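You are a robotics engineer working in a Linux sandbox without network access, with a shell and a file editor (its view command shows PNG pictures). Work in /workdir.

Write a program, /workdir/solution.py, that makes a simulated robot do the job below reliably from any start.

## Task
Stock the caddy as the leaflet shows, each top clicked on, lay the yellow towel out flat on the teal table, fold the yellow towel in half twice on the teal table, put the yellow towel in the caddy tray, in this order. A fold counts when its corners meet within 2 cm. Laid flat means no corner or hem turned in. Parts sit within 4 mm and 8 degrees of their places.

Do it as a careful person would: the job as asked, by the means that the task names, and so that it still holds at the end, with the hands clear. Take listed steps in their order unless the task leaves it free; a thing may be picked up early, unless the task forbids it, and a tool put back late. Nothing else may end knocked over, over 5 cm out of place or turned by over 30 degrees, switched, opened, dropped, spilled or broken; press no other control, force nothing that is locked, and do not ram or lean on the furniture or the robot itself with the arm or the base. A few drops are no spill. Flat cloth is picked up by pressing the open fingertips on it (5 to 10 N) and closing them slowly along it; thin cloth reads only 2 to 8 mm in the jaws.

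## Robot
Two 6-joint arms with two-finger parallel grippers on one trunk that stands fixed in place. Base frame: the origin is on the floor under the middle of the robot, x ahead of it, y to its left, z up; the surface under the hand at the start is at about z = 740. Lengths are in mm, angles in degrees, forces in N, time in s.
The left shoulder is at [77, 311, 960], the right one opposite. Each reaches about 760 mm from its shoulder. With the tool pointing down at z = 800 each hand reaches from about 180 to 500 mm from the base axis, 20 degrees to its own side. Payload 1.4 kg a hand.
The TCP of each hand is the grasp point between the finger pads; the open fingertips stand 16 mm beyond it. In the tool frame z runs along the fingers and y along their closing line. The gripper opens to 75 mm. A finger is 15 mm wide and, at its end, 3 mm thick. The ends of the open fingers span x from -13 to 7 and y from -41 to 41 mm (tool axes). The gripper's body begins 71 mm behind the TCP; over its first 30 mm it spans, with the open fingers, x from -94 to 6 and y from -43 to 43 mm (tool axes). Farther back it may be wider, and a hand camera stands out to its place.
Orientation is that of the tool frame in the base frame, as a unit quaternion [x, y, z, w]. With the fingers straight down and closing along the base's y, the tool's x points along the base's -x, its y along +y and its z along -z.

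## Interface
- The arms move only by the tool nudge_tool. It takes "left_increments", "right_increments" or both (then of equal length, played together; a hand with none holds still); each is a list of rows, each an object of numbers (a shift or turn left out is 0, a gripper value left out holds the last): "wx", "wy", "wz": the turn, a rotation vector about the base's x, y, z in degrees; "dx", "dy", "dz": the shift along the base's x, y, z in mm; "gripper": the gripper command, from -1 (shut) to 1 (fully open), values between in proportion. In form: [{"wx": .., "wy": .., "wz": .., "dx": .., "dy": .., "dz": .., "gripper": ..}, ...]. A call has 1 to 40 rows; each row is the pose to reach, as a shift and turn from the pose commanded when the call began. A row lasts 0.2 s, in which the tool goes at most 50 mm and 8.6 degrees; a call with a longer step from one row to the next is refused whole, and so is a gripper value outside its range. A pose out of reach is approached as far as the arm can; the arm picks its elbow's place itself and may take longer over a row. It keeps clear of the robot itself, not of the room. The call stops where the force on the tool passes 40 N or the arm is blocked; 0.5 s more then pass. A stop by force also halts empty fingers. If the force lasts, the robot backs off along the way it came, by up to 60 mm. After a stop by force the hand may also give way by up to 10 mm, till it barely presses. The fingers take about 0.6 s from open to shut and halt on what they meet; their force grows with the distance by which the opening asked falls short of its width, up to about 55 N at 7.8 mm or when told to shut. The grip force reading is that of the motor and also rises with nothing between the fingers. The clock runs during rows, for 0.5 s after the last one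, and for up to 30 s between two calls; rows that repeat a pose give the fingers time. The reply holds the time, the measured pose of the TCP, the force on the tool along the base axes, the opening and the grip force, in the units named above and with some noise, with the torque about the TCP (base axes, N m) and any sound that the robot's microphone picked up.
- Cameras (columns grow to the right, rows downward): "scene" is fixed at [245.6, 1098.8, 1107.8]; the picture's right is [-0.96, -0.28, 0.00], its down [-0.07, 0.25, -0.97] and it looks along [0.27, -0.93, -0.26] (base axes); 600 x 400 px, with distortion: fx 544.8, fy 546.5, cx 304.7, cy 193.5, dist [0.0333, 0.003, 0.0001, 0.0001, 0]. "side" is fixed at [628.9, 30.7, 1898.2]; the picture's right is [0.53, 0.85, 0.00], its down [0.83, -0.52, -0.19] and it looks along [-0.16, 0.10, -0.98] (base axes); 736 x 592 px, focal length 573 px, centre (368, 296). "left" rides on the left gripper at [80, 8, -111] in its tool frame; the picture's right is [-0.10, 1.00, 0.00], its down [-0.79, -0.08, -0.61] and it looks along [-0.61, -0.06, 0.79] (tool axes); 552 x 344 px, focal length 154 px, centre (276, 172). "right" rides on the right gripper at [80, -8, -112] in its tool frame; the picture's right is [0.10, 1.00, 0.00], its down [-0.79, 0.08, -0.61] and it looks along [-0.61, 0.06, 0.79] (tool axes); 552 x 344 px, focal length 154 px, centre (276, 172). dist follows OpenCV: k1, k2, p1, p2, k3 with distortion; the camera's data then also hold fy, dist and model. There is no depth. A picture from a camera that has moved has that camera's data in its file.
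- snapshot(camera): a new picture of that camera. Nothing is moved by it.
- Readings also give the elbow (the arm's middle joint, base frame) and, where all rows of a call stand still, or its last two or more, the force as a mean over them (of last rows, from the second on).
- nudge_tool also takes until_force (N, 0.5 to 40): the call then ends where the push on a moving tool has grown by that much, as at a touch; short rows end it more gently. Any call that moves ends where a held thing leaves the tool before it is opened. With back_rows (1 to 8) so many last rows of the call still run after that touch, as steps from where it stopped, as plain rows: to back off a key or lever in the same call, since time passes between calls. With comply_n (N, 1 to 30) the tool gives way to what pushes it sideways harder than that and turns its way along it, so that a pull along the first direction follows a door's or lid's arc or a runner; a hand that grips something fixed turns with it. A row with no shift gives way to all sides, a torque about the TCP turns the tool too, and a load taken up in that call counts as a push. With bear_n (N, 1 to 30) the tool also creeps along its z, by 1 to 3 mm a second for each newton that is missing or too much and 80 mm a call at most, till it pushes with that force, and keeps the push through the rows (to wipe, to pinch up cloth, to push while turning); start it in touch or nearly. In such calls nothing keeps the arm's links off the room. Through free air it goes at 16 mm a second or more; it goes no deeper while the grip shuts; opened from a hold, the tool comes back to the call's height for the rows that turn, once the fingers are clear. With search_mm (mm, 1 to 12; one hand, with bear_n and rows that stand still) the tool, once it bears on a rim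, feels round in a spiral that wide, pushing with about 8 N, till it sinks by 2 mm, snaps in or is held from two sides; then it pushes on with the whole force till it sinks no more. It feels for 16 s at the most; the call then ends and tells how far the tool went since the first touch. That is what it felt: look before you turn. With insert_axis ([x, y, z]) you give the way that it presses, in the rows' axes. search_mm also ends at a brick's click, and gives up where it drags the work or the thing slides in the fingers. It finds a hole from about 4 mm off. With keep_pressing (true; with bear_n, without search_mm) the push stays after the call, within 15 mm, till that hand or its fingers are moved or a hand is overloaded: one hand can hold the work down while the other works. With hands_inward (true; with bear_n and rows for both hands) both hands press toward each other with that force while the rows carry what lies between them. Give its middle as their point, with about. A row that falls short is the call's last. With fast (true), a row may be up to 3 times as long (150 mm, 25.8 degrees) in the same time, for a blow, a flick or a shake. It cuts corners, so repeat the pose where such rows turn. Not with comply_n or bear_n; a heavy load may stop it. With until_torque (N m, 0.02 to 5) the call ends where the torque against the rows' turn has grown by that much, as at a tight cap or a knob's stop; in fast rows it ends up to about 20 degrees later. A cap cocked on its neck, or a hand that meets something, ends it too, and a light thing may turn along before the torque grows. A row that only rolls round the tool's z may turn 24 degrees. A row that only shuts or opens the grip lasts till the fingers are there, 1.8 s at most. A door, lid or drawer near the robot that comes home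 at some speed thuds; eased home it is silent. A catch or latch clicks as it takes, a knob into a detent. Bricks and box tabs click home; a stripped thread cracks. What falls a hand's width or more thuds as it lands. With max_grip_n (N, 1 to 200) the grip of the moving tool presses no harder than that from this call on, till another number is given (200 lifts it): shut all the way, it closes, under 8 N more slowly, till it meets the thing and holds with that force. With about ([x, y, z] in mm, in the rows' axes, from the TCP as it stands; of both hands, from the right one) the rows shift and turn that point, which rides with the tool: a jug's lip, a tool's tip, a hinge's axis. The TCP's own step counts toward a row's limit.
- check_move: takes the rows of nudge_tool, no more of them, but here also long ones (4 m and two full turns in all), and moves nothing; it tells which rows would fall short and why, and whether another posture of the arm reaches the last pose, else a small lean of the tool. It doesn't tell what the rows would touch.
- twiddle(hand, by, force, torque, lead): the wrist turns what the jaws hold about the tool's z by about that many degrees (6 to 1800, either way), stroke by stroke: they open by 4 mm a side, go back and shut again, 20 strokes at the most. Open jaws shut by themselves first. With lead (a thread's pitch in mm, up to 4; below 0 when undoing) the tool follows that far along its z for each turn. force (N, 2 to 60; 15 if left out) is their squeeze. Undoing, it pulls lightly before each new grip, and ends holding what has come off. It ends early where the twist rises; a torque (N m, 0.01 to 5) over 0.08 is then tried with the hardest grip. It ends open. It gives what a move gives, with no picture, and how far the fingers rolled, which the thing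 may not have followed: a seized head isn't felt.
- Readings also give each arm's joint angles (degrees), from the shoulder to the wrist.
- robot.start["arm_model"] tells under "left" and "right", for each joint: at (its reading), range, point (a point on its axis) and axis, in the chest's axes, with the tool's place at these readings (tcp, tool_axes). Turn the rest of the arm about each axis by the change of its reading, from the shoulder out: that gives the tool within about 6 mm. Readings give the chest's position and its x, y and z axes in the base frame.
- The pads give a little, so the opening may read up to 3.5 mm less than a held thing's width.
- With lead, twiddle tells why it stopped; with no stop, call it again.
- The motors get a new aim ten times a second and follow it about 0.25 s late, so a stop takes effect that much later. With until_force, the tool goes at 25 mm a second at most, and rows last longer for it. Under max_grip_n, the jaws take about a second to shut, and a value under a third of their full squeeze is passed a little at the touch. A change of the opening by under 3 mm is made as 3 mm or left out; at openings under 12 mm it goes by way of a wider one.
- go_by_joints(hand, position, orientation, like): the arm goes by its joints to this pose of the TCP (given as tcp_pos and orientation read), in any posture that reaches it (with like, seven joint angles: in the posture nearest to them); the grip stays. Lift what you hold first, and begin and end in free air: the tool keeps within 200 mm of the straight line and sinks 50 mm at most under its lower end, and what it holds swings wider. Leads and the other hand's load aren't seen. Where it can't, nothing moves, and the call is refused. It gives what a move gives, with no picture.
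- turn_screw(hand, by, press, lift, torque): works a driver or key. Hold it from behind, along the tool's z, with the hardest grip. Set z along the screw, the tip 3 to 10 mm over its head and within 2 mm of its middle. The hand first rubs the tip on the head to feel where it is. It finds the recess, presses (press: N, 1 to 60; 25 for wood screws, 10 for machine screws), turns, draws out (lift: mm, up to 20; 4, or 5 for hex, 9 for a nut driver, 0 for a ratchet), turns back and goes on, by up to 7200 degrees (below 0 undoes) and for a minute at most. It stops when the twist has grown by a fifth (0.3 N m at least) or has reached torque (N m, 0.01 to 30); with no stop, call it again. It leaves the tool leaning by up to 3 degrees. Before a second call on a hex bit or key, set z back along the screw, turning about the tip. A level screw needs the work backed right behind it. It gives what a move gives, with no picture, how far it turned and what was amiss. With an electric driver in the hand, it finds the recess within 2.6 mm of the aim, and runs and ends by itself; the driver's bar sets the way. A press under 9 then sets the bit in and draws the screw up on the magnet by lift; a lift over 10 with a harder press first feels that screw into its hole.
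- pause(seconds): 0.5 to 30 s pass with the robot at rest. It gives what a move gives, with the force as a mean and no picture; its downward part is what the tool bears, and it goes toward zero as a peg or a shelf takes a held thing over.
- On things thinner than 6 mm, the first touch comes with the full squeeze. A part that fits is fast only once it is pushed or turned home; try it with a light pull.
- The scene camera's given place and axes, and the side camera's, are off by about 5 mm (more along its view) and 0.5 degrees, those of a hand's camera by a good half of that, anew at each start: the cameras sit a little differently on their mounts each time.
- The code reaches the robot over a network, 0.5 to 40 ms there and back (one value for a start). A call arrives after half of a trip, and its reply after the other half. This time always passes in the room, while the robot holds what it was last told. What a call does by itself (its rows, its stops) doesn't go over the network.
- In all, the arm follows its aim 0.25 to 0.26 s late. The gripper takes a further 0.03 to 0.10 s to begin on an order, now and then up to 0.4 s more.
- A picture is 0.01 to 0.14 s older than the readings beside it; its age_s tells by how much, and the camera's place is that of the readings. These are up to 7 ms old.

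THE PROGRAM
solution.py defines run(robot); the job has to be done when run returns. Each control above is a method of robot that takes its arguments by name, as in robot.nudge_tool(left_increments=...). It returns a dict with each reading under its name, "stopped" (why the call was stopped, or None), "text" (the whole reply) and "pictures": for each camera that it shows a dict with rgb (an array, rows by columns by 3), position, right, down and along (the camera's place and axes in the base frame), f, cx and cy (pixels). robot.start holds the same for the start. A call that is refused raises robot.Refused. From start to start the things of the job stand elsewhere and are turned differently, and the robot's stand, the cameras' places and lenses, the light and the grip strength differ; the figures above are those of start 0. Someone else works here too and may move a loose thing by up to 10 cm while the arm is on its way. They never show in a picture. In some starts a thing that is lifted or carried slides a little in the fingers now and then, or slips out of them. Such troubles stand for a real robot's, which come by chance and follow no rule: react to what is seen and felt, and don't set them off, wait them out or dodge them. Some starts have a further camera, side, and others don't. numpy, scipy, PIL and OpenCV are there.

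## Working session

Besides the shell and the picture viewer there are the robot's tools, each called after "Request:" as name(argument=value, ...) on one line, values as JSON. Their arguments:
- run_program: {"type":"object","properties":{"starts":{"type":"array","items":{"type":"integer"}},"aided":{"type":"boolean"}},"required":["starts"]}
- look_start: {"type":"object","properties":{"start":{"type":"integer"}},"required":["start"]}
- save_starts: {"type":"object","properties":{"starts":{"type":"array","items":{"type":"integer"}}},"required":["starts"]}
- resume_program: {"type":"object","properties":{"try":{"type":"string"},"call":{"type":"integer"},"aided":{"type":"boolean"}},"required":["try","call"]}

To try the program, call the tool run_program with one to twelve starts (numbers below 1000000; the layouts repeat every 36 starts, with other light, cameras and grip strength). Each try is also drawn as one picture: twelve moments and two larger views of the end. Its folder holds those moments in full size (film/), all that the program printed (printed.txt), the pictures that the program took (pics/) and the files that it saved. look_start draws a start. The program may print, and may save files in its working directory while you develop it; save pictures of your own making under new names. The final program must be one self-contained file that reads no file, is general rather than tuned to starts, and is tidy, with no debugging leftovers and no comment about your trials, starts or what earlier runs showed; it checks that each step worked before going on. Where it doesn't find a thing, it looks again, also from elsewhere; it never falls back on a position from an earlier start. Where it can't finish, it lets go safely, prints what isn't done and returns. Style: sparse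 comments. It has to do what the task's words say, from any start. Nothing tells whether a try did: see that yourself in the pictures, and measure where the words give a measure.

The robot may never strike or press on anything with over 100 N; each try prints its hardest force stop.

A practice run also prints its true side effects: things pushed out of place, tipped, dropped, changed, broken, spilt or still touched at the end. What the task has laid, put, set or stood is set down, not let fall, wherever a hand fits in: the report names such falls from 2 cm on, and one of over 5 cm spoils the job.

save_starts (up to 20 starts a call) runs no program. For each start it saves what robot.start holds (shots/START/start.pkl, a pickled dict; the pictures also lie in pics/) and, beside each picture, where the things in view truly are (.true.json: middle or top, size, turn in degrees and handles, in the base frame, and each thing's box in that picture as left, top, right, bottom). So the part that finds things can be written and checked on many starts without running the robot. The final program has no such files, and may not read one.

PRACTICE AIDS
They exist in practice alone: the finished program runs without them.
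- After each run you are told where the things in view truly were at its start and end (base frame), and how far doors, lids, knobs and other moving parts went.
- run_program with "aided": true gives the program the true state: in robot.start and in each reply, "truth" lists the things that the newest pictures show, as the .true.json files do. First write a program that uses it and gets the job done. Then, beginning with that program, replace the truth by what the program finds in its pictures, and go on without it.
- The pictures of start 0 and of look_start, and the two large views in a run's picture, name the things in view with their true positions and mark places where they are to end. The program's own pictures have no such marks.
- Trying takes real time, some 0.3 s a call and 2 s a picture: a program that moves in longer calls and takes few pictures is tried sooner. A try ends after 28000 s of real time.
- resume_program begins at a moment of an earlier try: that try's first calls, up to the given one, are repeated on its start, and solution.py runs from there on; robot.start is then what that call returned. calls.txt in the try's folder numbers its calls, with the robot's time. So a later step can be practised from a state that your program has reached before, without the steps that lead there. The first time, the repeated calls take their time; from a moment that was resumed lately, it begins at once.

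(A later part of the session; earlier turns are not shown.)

View /workdir/v/all_side0.png

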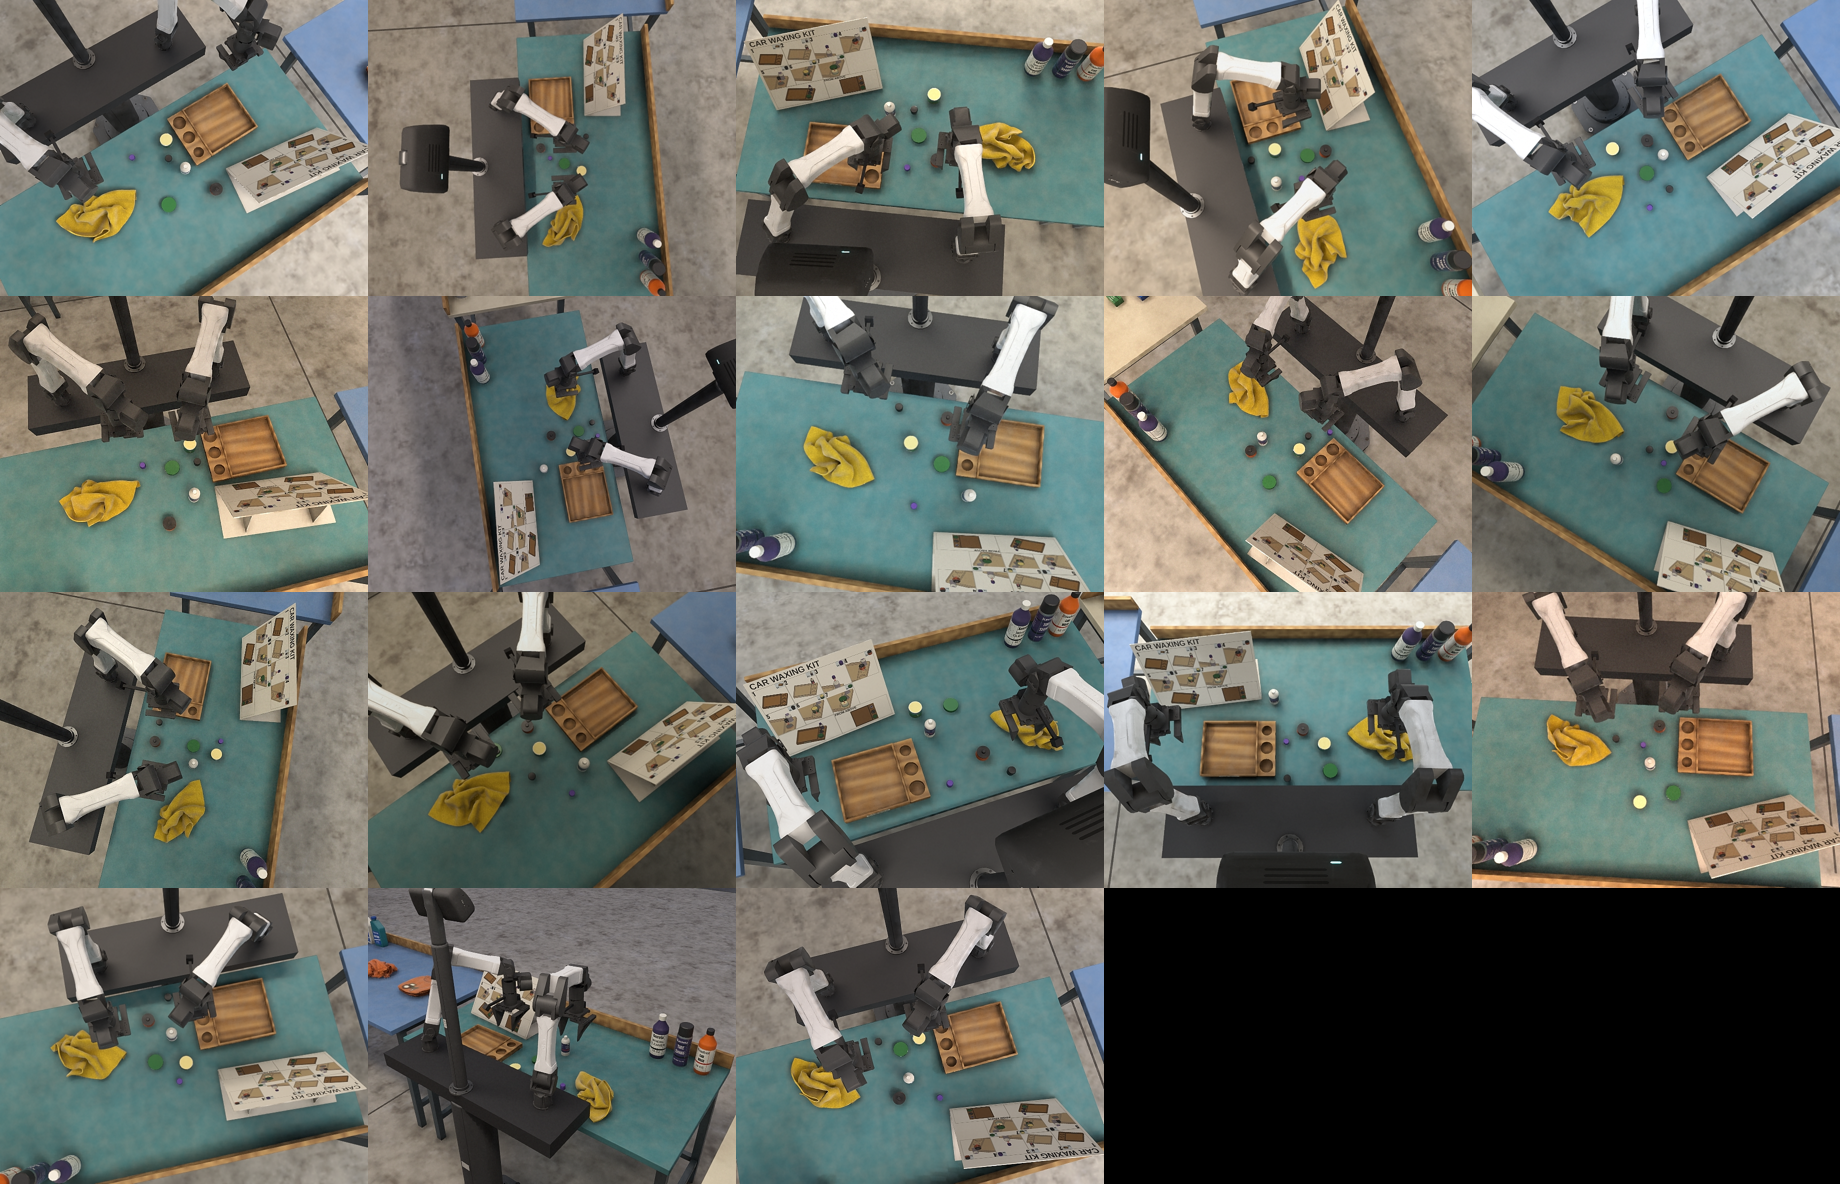

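View /workdir/v/all_scene0.png

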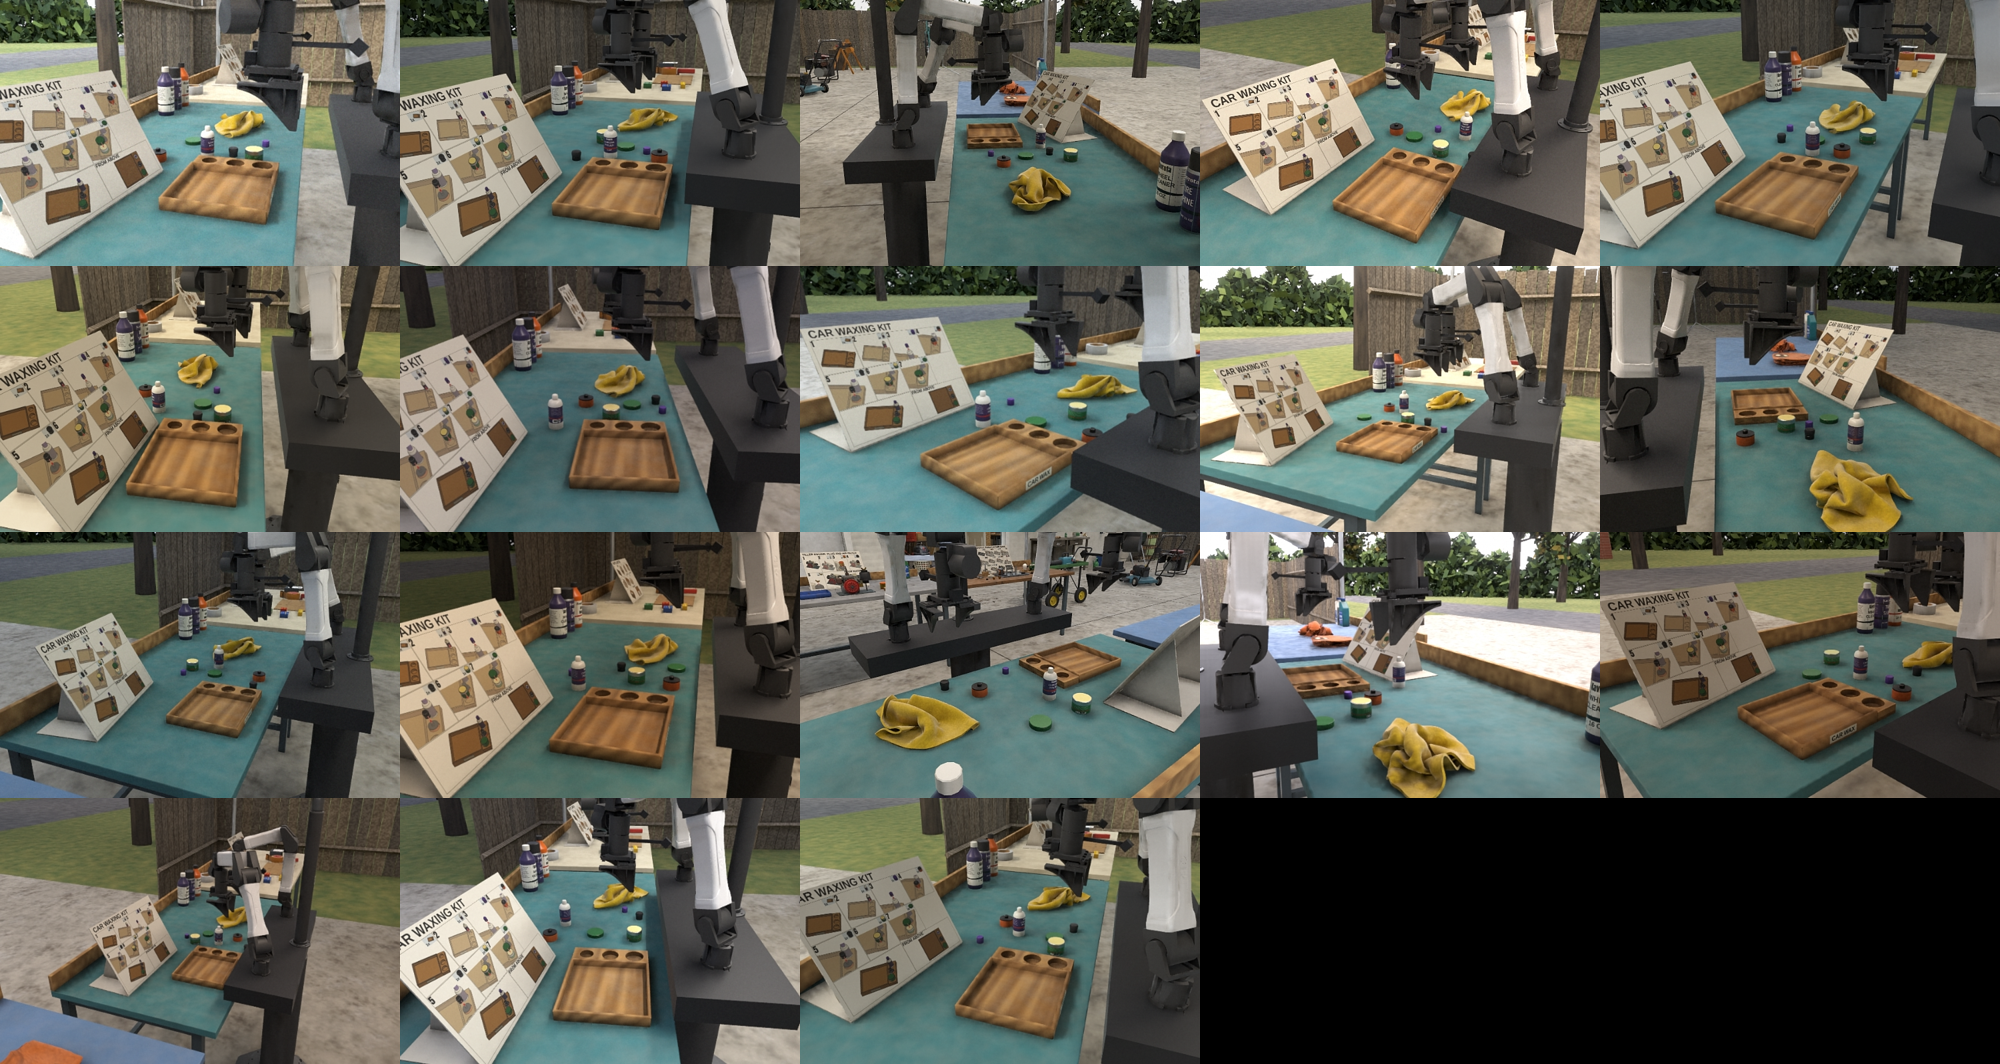

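```bash
cd /workdir; python3 -c "
import pickle,json,glob
import numpy as np
R={}
for i in range(36):
    s=pickle.load(open(f'shots/{i}/start.pkl','rb'))
    th={}
    for f in glob.glob(f'shots/{i}/pics/*.true.json'):
        for t in json.load(open(f))['things']: th[t['name']]=t
    c=np.array(th['waxing caddy']['centre'])
    P=s['pictures']
    print(i,'caddy',c[:2],th['waxing caddy']['yaw'],'tw',np.array(th['yellow towel']['centre'][:2]),'leaf',th.get('leaflet',{}).get('centre'),'scene',P['scene']['position'],P['scene']['f'],'side',P['side']['position'] if 'side' in P else None,P['side']['f'] if 'side' in P else None, P['left']['f'], sorted(set(th)-{'wax tin','wax applicator','polish bottle','wax tin lid','polish cap','applicator grip','yellow towel','teal table','caddy tray','waxing caddy','leaflet'}))
    for n,t in th.items():
        R.setdefault(n,[]).append(t.get('centre',t.get('top'))+(t.get('size') or []))
for n,v in R.items():
    v=np.array(v); print(n,len(v),v.min(0),v.max(0))
"

```

```text
0 caddy [420. 305.] -90.0 tw [ 484. -262.] leaf None scene [ 245.6 1098.8 1107.8] 544.8 side [ 628.9   30.7 1898.2] 573.3 153.9 []
1 caddy [320. 305.] -90.0 tw [ 350. -308.] leaf None scene [ 142.8 1083.3 1130.7] 544.8 side [ 303.5  -60.5 2255.3] 578.2 153.9 []
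2 caddy [370. 155.] -90.0 tw [ 450. -425.] leaf None scene [  246.8 -1393.1  1201.8] 544.8 side [  40.9 -162.2 2197.3] 791.1 153.9 []
3 caddy [320. 355.] -90.0 tw [ 334. -258.] leaf [636.0, 372.0, 873.0] scene [  -4.7  937.8 1266.3] 468.3 side [ 203.6 -332.  2142.4] 723.8 153.9 []
4 caddy [470. 305.] -90.0 tw [ 506. -260.] leaf None scene [ 138.8  984.6 1174.4] 544.8 side [ 563.    27.7 1888.8] 579.4 153.9 []
5 caddy [370. 355.] -90.0 tw [ 450. -236.] leaf [611.0, 411.0, 873.0] scene [ 250.2 1010.9 1216.4] 488.8 side [ 710.7   45.3 1782.7] 548.2 153.9 []
6 caddy [370. 255.] -90.0 tw [ 368. -283.] leaf None scene [ 380.2 1043.9 1192.1] 544.5 side [ 539.6  222.1 2273.9] 582.6 153.9 []
7 caddy [370. 355.] -90.0 tw [ 475. -224.] leaf None scene [-101.3  879.  1110.4] 534.7 side [ 612.3   97.  1853.2] 615.8 153.9 []
8 caddy [420. 305.] -90.0 tw [ 407. -285.] leaf None scene [-112.7 1329.  1156.6] 544.8 side [ 811.6  405.2 2172.6] 689.1 153.9 []
9 caddy [370. 255.] -90.0 tw [ 455. -324.] leaf None scene [ 223.4 -937.9 1132.9] 544.8 side [ 525.7   47.6 1902.2] 579.0 153.9 []
10 caddy [370. 355.] -90.0 tw [ 469. -229.] leaf None scene [  21.1 1359.1 1300.6] 544.8 side [ 466.   -85.9 1884.3] 498.9 153.9 []
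11 caddy [370. 305.] -90.0 tw [ 365. -273.] leaf None scene [ 211.6 1045.2 1157.6] 544.8 side [ 624.9  -81.5 1846.8] 579.5 153.9 []
12 caddy [370. 205.] -90.0 tw [ 386. -383.] leaf [674.0, 308.0, 873.0] scene [1072.3 -604.4 1217.2] 464.3 side [  15.8  174.9 1831. ] 640.2 153.9 []
13 caddy [320. 205.] -90.0 tw [ 349. -399.] leaf [606.0, 338.0, 873.0] scene [  60.9 -943.9 1057.5] 544.8 side [  84.6   12.2 1868.9] 556.9 153.9 []
14 caddy [420. 305.] -90.0 tw [ 429. -271.] leaf None scene [-122.5  831.8 1133.4] 544.8 side [ 683.7   76.9 1871.2] 561.8 153.9 []
15 caddy [320. 155.] -90.0 tw [ 350. -427.] leaf None scene [-156.7 1482.1 1566.3] 544.8 side [ 605.7  -96.4 2213.3] 771.0 153.9 []
16 caddy [320. 255.] -90.0 tw [ 318. -357.] leaf None scene [ 257.8  941.9 1279.4] 471.9 side [-797.1 -969.3 1810.9] 813.3 153.9 []
17 caddy [370. 205.] -90.0 tw [ 395. -421.] leaf None scene [ 190.   871.4 1248.7] 488.6 side [ 511.   -52.5 1894. ] 574.1 153.9 []
18 caddy [420. 405.] -90.0 tw [ 474. -172.] leaf None scene [ 169.8 1087.9 1089.9] 544.8 side [ 407.3   18.4 1864.8] 465.3 153.9 []
19 caddy [420. 305.] -90.0 tw [ 413. -294.] leaf None scene [ -44.2 1049.  1061.6] 544.8 side [ 111.4  325.4 1890.8] 644.1 153.9 []
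20 caddy [320. 405.] -90.0 tw [ 371. -170.] leaf [610.0, 482.0, 873.0] scene [-113.2 1409.4 1144.4] 544.8 side [ 644.4  135.  1829.9] 539.5 153.9 []
21 caddy [420. 305.] -90.0 tw [ 394. -241.] leaf None scene [ 363.5 1048.7 1290.5] 498.2 side [ 913.4   25.9 2196.2] 744.6 153.9 []
22 caddy [420. 155.] -90.0 tw [ 380. -392.] leaf None scene [  12.2 1161.7 1270.9] 544.8 side [ 866.8 -120.  2184.4] 776.1 153.9 []
23 caddy [320. 305.] -90.0 tw [ 363. -288.] leaf None scene [ 303.6 1035.9 1126.7] 533.9 side [ 429.4  -75.8 2241.3] 599.6 153.9 []
24 caddy [420. 305.] -90.0 tw [ 487. -283.] leaf None scene [ 470.9 1029.2 1242.4] 479.2 side [ 564.8  315.6 1877.4] 390.9 153.9 []
25 caddy [370. 305.] -90.0 tw [ 410. -303.] leaf [695.0, 309.0, 873.0] scene [  10.   894.  1113.4] 520.6 side [ 851.2 -133.8 2098. ] 807.7 153.9 []
26 caddy [420. 305.] -90.0 tw [ 513. -270.] leaf None scene [ 326.  1028.7 1181.5] 533.4 side [ 851.   218.3 2188.3] 795.6 153.9 []
27 caddy [470. 355.] -90.0 tw [ 555. -204.] leaf None scene [-210.9  719.8 1170.6] 542.3 side [  77.2  -98.8 2146.7] 813.3 153.9 []
28 caddy [470. 355.] -90.0 tw [ 548. -212.] leaf None scene [ 345.7 -850.8 1186.4] 544.8 side [ 506.4  138.7 1916.8] 550.0 153.9 []
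29 caddy [420. 305.] -90.0 tw [ 458. -290.] leaf None scene [  11.6  960.8 1096.8] 544.8 side [ 675.5  261.  1832.1] 463.2 153.9 []
30 caddy [320. 305.] -90.0 tw [ 356. -255.] leaf [681.0, 421.0, 873.0] scene [ 196.7 1446.9 1209.1] 544.8 side [ -10.    49.7 1897.7] 637.1 153.9 []
31 caddy [320. 255.] -90.0 tw [ 323. -349.] leaf [597.0, 371.0, 873.0] scene [  -69.2 -1198.7  1197.6] 544.8 side [ 219.7   33.6 1881. ] 518.0 153.9 []
32 caddy [420. 255.] -90.0 tw [ 445. -342.] leaf None scene [  -99.  -1197.6  1290.6] 544.8 side [ 572.9   40.6 1888.6] 517.3 153.9 []
33 caddy [420. 205.] -90.0 tw [ 387. -390.] leaf None scene [ 110.  1246.3 1116.5] 544.8 side [ 271.9  -56.1 2236.2] 694.9 153.9 []
34 caddy [370. 355.] -90.0 tw [ 411. -215.] leaf None scene [-128.6  970.8 1189.1] 544.8 side [ 447.7  104.6 2250.1] 621.2 153.9 []
35 caddy [420. 355.] -90.0 tw [ 523. -221.] leaf None scene [ 154.2 1292.5 1444.5] 544.8 side [ 729.2   43.4 1830.9] 574.6 153.9 []
wax tin 36 [ 238. -196.  760.   52.   52.   40.] [657. 205. 760.  52.  52.  40.]
wax applicator 36 [ 239. -191.  759.   48.   48.   38.] [696. 205. 759.  48.  48.  38.]
polish bottle 36 [ 265. -118.  789.   40.   40.   98.] [722. 256. 789.  40.  40.  98.]
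wax tin lid 36 [ 230. -193.  746.   59.   59.   13.] [654. 163. 746.  59.  59.  13.]
polish cap 36 [ 250. -226.  750.   23.   23.   20.] [662. 199. 750.  23.  23.  20.]
applicator grip 36 [ 198. -277.  754.   30.   30.   28.] [641. 166. 754.  30.  30.  28.]
yellow towel 36 [ 318. -427.  758.] [ 555. -170.  764.]
teal table 36 [ 491. -150.  740. 1390.  676.] [ 641.  100.  740. 1390.  676.]
caddy tray 36 [320. 190. 748. 206. 206.] [470. 440. 748. 206. 206.]
waxing caddy 36 [320. 155. 755. 296. 226.  30.] [470. 405. 755. 296. 226.  30.]
leaflet 8 [597. 308. 873. 420. 193. 265.] [695. 482. 873. 420. 193. 265.]
```

```bash
cd /workdir; cat > common.py <<'E'
import pickle,json,glob,numpy as np,cv2
def load(i):
    s=pickle.load(open(f'/workdir/shots/{i}/start.pkl','rb'))
    th={}
    for f in glob.glob(f'/workdir/shots/{i}/pics/*.true.json'):
        for t in json.load(open(f))['things']: th[t['name']]=t
    return s,th
E
python3 -c "
from common import *
from PIL import Image
ims=[]
for i,box in ((5,(0,90,260,400)),(3,(0,80,280,380)),(25,(0,40,300,400)),(16,(0,100,260,400))):
    im=Image.open(f'shots/{i}/pics/000_scene.png').crop(box)
    ims.append(im.resize((im.width*3,im.height*3),Image.LANCZOS))
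M=Image.new('RGB',(1700,1100))
M.paste(ims[0],(0,0));M.paste(ims[2],(800,0))
M.save('v/a.png')
"
```

```text
(no output)
```

View /workdir/v/a.png

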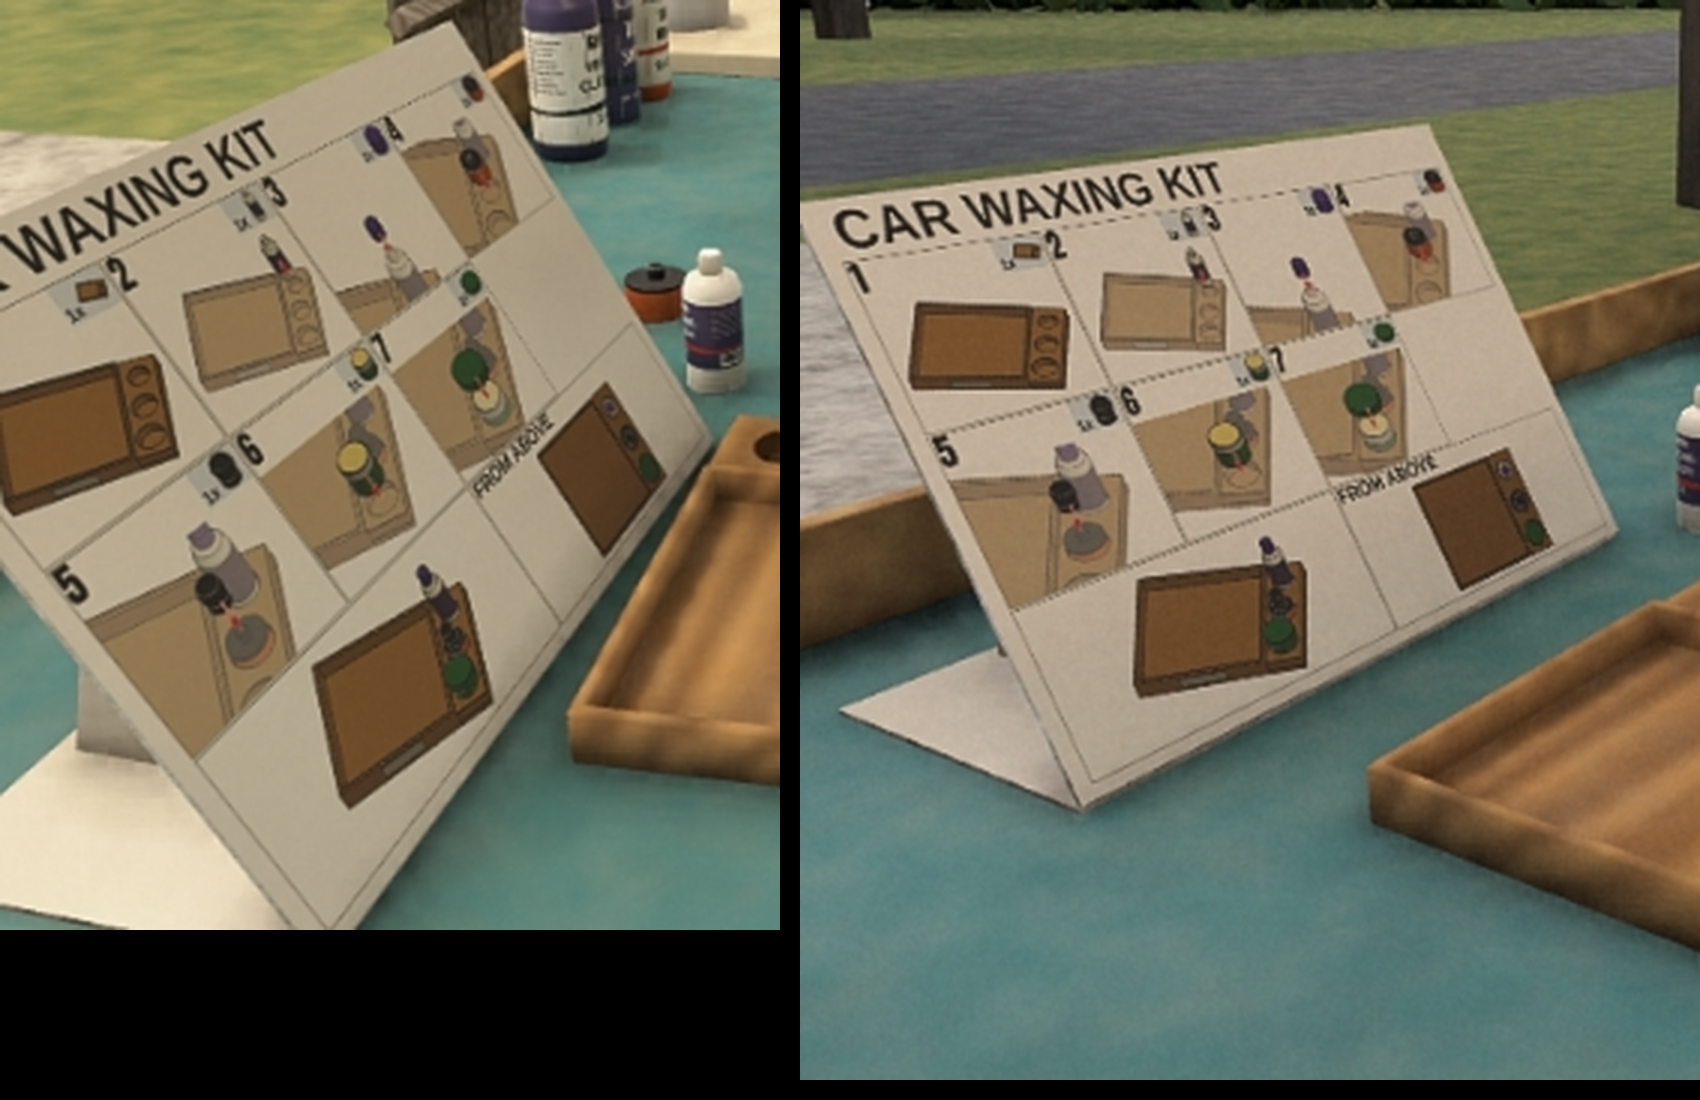

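```bash
cd /workdir; cat > solution.py <<'E'
import time, os, pickle, sys
import numpy as np
from scipy.spatial.transform import Rotation as Rot

def run(robot):
    print(os.getcwd(), os.listdir('.'), sys.version, os.cpu_count())
    print([a for a in dir(robot) if not a.startswith('_')])
    t=time.time()
    r=robot.nudge_tool(left_increments=[{'dx':10*k,'dy':-30*k} for k in range(1,7)])
    print('nudge',time.time()-t, r['text'], list(r), list(r['pictures']))
    print(r.get('truth'))
    t=time.time()
    r=robot.snapshot(camera='left')
    print('snap',time.time()-t, r['text'], list(r), list(r['pictures']))
    t=time.time()
    r=robot.pause(seconds=2)
    print('pause',time.time()-t, r['text'])
    t=time.time()
    r=robot.check_move(left_increments=[{'dx':400,'dy':-200,'dz':-100}])
    print('check',time.time()-t, r['text'], list(r))
    t=time.time()
    r=robot.nudge_tool(left_increments=[{'dz':-20*k} for k in range(1,6)]+[{'dz':-100}]*20)
    print('nudge',time.time()-t, r['text'])
    t=time.time()
    r=robot.snapshot(camera='left')
    r=robot.snapshot(camera='side')
    print('snap',time.time()-t)
E
```

```text
(no output)
```

Request:
run_program(starts=[0], aided=true)

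```text
start 0: the program ran to its end; ended at 10 s after 7 calls; force stops 0; side effects: none; picture: runs/003_start0/film.png
truly, at the start (base frame, mm): wax tin middle [382.0, 108.0, 760.0], turned 0.0 degrees; wax applicator middle [652.0, 172.0, 759.0], turned -18.0 degrees; polish bottle middle [520.0, 111.0, 789.0], turned -108.0 degrees; wax tin lid middle [603.0, -18.0, 746.0], turned 128.0 degrees; polish cap middle [366.0, -45.0, 750.0], turned -174.0 degrees; applicator grip middle [449.0, 77.0, 754.0], turned 172.0 degrees; yellow towel middle [484.0, -262.0, 760.0], its own corners [[474.0, -260.0, 742.0], [427.0, -414.0, 764.0], [571.0, -333.0, 761.0], [520.0, -117.0, 743.0]], 36% lying open; teal table top [591.0, 0.0, 740.0], turned -90.0 degrees; caddy tray top [420.0, 340.0, 748.0], turned -90.0 degrees; waxing caddy middle [420.0, 305.0, 755.0], turned -90.0 degrees
truly, at the end (base frame, mm): wax tin middle [382.0, 108.0, 760.0], turned 0.0 degrees; wax applicator middle [652.0, 172.0, 759.0], turned -18.0 degrees; polish bottle middle [520.0, 111.0, 789.0], turned -108.0 degrees; wax tin lid middle [603.0, -18.0, 746.0], turned 128.0 degrees; polish cap middle [366.0, -45.0, 750.0], turned -174.0 degrees; applicator grip middle [449.0, 77.0, 754.0], turned 172.0 degrees; yellow towel middle [484.0, -262.0, 760.0], its own corners [[474.0, -260.0, 742.0], [427.0, -414.0, 764.0], [571.0, -333.0, 761.0], [520.0, -117.0, 743.0]], 36% lying open; teal table top [591.0, 0.0, 740.0], turned -90.0 degrees; caddy tray top [420.0, 340.0, 748.0], turned -90.0 degrees; waxing caddy middle [420.0, 305.0, 755.0], turned -90.0 degrees; leaflet middle [730.0, 445.0, 873.0], turned -98.0 degrees
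.0, -260.0, 742.0], [427.0, -414.0, 764.0], [571.0, -333.0, 761.0], [520.0, -117.0, 743.0]], 'lies_open': 0.36}, {'name': 'teal table', 'top': [591.0, 0.0, 740.0], 'size': [1390.0, 676.0], 'yaw': -90.0}, {'name': 'caddy tray', 'top': [420.0, 340.0, 748.0], 'size': [206.0, 206.0], 'yaw': -90.0}, {'name': 'waxing caddy', 'centre': [420.0, 305.0, 755.0], 'size': [296.0, 226.0, 30.0], 'yaw': -90.0, 'tilt': 0, 'foot_top_z': [740.0, 770.0]}]
snap 1.2001926898956299 taken ['stopped', 'text', 'taken', 'truth', 'pictures'] ['left']
pause 2.4195151329040527 time: 4.3
left_tcp_pos: [325.9, 276.9, 964.0]
left_orientation: [0.0, 1.0, 0.001, 0.001]
left_contact_force: [-1.3, 0.3, -0.8]
left_mean force: [-1.49, 0.05, -0.82]
left_ft_torque: [-0.05, -0.01, 0.0]
left_grip_width: 74.9
left_gripper_force: 0.1
left_joint angles: [4.3, 8.4, 0.0, 99.1, 72.4, 90.1, 4.3]
left_elbow: [118.9, 295.9, 1220.9]
right_tcp_pos: [345.6, -190.2, 963.7]
right_orientation: [0.0, 1.0, 0.003, -0.001]
right_contact_force: [0.4, -0.5, 1.0]
right_mean force: [-0.14, -0.14, 0.13]
right_ft_torque: [0.03, 0.02, -0.01]
right_grip_width: 74.9
right_gripper_force: 0.0
right_joint angles: [18.3, 16.6, 0.0, 89.3, 74.2, 89.7, 18.2]
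right_elbow: [150.0, -270.0, 1212.9]
chest position: [-0.2, -0.0, 960.0]
chest axes: [[1.0, 0.0, 0.0], [0.0, 1.0, 0.0], [0.0, 0.0, 1.0]]
check 0.26137518882751465 left hand would fall short: row 1 (row 1: joint 4 at its end (1 is at the shoulder); short by 273.0 mm and 0.0 degrees; no clear posture reaches the last pose from here) ['stopped', 'text', 'left hand would fall short', 'truth', 'pictures']
nudge 5.757095813751221 time: 9.9
left_tcp_pos: [324.2, 277.6, 865.0]
left_orientation: [-0.001, 1.0, 0.001, 0.0]
left_contact_force: [0.8, 0.0, 0.5]
left_mean force: [0.45, -0.47, 0.77]
left_ft_torque: [-0.08, 0.02, 0.03]
left_grip_width: 74.9
left_gripper_force: 0.1
left_joint angles: [4.2, 13.7, 0.0, 116.2, 50.1, 90.1, 4.4]
left_elbow: [141.9, 294.0, 1216.2]
right_tcp_pos: [345.6, -190.2, 963.7]
right_orientation: [0.0, 1.0, 0.003, -0.001]
right_contact_force: [0.2, -0.6, -0.8]
right_mean force: [0.03, -0.12, 0.0]
right_ft_torque: [0.02, 0.02, -0.01]
right_grip_width: 74.9
right_gripper_force: 0.1
right_joint angles: [18.3, 16.6, 0.0, 89.3, 74.2, 89.7, 18.2]
right_elbow: [150.0, -270.0, 1212.9]
left joints allow a turn about the tool's z of: [130.0, -120.0]
chest position: [-0.2, -0.0, 960.0]
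chest axes: [[1.0, 0.0, 0.0], [0.0, 1.0, 0.0], [0.0, 0.0, 1.0]]
snap 2.3420848846435547
```

```bash
cd /workdir; ls; ls -R tries 2>/dev/null | head -40
```

```text
common.py
layout.txt
pics
runs
shots
solution.py
start0
v
```

```bash
cd /workdir; ls -R runs | head -50; cat runs/003_start0/printed.txt | cut -c1-600 | head -40; cat runs/003_start0/calls.txt
```

```text
runs:
003_start0

runs/003_start0:
calls.txt
film
film.png
pics
printed.txt
solution.py

runs/003_start0/film:
00_0s.png
01_0s.png
02_0s.png
03_10s.png
04_10s.png
05_10s.png
06_10s.png
07_10s.png
08_10s.png
09_10s.png
10_10s.png
11_10s.png

runs/003_start0/pics:
000_left.json
000_left.png
000_right.json
000_right.png
000_scene.json
000_scene.png
000_side.json
000_side.png
002_left.json
002_left.png
007_left.json
007_left.png
008_side.json
008_side.png
/workdir/runs/003_start0 ['.link', 'solution.py', 'printed.txt', 'pics'] 3.13.15 (main, Aug  5 2026, 12:25:43) [GCC 15.3.0] 2
['Refused', 'start']
nudge 2.6437783241271973 time: 1.8
left_tcp_pos: [325.7, 276.9, 964.0]
left_orientation: [0.0, 1.0, 0.001, 0.0]
left_contact_force: [-3.7, 1.3, -1.5]
left_ft_torque: [-0.03, -0.05, -0.07]
left_grip_width: 74.9
left_gripper_force: 0.1
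left_joint angles: [4.3, 8.5, 0.0, 99.1, 72.4, 90.1, 4.3]
left_elbow: [118.9, 295.9, 1220.9]
right_tcp_pos: [345.6, -190.2, 963.7]
right_orientation: [0.0, 1.0, 0.003, -0.001]
right_contact_force: [-0.5, -0.1, -1.0]
right_ft_torque: [0.0, -0.03, 0.03]
right_grip_width: 74.9
right_gripper_force: 0.2
right_joint angles: [18.3, 16.6, 0.0, 89.3, 74.2, 89.7, 18.2]
right_elbow: [150.0, -270.0, 1212.9]
left joints allow a turn about the tool's z of: [130.0, -120.0]
chest position: [-0.2, -0.0, 960.0]
chest axes: [[1.0, 0.0, 0.0], [0.0, 1.0, 0.0], [0.0, 0.0, 1.0]] ['stopped', 'text', 'time', 'left_tcp_pos', 'left_orientation', 'left_contact_force', 'left_ft_torque', 'left_grip_width', 'left_gripper_force', 'left_joint angles', 'left_elbow', 'right_tcp_pos', 'right_orientation', 'right_contact_force', 'right_ft_torque', 'right_grip_width', 'right_gripper_force', 'right_joint angles', 'right_elbow', "left joints allow a turn about the tool's z of", 'chest position', 'chest axes', 'truth', 'pictures'] []
[{'name': 'wax tin', 'centre': [382.0, 108.0, 760.0], 'size': [52.0, 52.0, 40.0], 'yaw': 0.0, 'tilt': 0, 'foot_top_z': [740.0, 780.0]}, {'name': 'wax applicator', 'centre': [652.0, 172.0, 759.0], 'size': [48.0, 48.0, 38.0], 'yaw': -18.0, 'tilt': 0, 'foot_top_z': [740.0, 778.0]}, {'name': 'polish bottle', 'centre': [520.0, 111.0, 789.0], 'size': [40.0, 40.0, 98.0], 'yaw': -108.0, 'tilt': 0, 'foot_top_z': [740.0, 838.0]}, {'name': 'wax tin lid', 'centre': [603.0, -18.0, 746.0], 'size': [59.0, 59.0, 13.0], 'yaw': 128.0, 'tilt': 0, 'foot_top_z': [740.0, 753.0]}, {'name': 'polish cap', 'centre': [3
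snap 1.2001926898956299 taken ['stopped', 'text', 'taken', 'truth', 'pictures'] ['left']
pause 2.4195151329040527 time: 4.3
left_tcp_pos: [325.9, 276.9, 964.0]
left_orientation: [0.0, 1.0, 0.001, 0.001]
left_contact_force: [-1.3, 0.3, -0.8]
left_mean force: [-1.49, 0.05, -0.82]
left_ft_torque: [-0.05, -0.01, 0.0]
left_grip_width: 74.9
left_gripper_force: 0.1
left_joint angles: [4.3, 8.4, 0.0, 99.1, 72.4, 90.1, 4.3]
left_elbow: [118.9, 295.9, 1220.9]
right_tcp_pos: [345.6, -190.2, 963.7]
right_orientation: [0.0, 1.0, 0.003, -0.001]
right_contact_force: [0.4, -0.5, 1.0]
right_mean force: [-0.14, -0.14, 0.13]
right_ft_torque: [0.03, 0.02, -0.01]
right_grip_width: 74.9
1 1.8 s nudge_tool
2 1.8 s snapshot
3 4.3 s pause
4 4.3 s check_move
5 9.9 s nudge_tool
6 9.9 s snapshot
7 9.9 s snapshot
```

View /workdir/runs/003_start0/film.png

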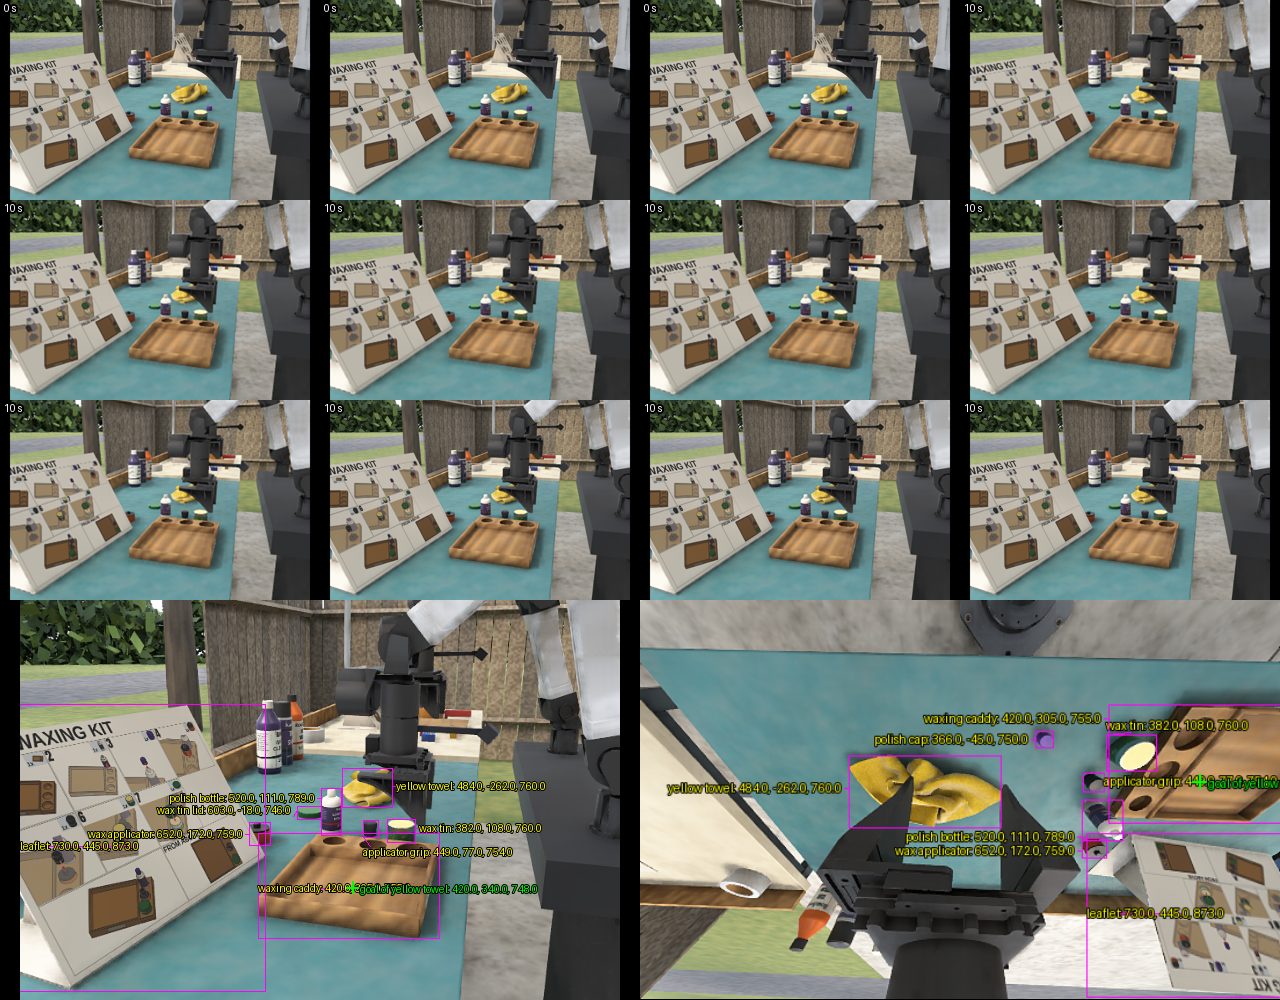

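```bash
cd /workdir; cat >> common.py <<'E'
from PIL import Image
def loadpic(path):
    d=json.load(open(path+'.json'))
    for k in ('position','right','down','along','dist'):
        if k in d: d[k]=np.array(d[k],float)
    d['rgb']=np.array(Image.open(path+'.png').convert('RGB'))
    return d
def proj(p,X):
    X=np.atleast_2d(np.array(X,float))-p['position']
    z=X@p['along']; x=X@p['right']/z; y=X@p['down']/z
    if 'dist' in p:
        k1,k2,p1,p2,k3=p['dist']; r2=x*x+y*y; g=1+k1*r2+k2*r2*r2+k3*r2**3
        x,y=x*g+2*p1*x*y+p2*(r2+2*x*x), y*g+p1*(r2+2*y*y)+2*p2*x*y
    return np.c_[p['cx']+p['f']*x,p['cy']+p.get('fy',p['f'])*y]
def up(rgb,s): return cv2.resize(rgb,None,fx=s,fy=s,interpolation=cv2.INTER_CUBIC)
def save(path,rgb): Image.fromarray(rgb).save(path)
def poly(im,pts,s,c=(255,0,0),closed=True):
    cv2.polylines(im,[np.round(np.array(pts)*s*16).astype(np.int32)],closed,c,1,cv2.LINE_AA,4)
def ring(c,r,z,n=48):
    a=np.linspace(0,2*np.pi,n,endpoint=False); return np.c_[c[0]+r*np.cos(a),c[1]+r*np.sin(a),np.full(n,z)]
def drawtruth(p,th,s=3):
    im=up(p['rgb'],s)
    for n,t in th.items():
        if n in('waxing caddy',):
            c=t['centre']
            for z in (740,770): poly(im,proj(p,[[c[0]+a*113,c[1]+b*148,z] for a,b in((1,1),(1,-1),(-1,-1),(-1,1))]),s)
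        elif n=='teal table':
            c=t['top']; x=c[0]-338
            poly(im,proj(p,[[x,c[1]+y,740] for y in np.linspace(-695,695,20)]),s,closed=False)
        elif 'foot_top_z' in t and n!='leaflet':
            for z in t['foot_top_z']: poly(im,proj(p,ring(t['centre'],t['size'][0]/2,z)),s)
    return im
E
python3 -c "
from common import *
s,th=load(0)
a=drawtruth(loadpic('runs/003_start0/pics/007_left'),th)
b=drawtruth(loadpic('runs/003_start0/pics/002_left'),th)
save('v/a.png',np.vstack([a[:700],b[:700]]))
"
```

```text
(no output)
```

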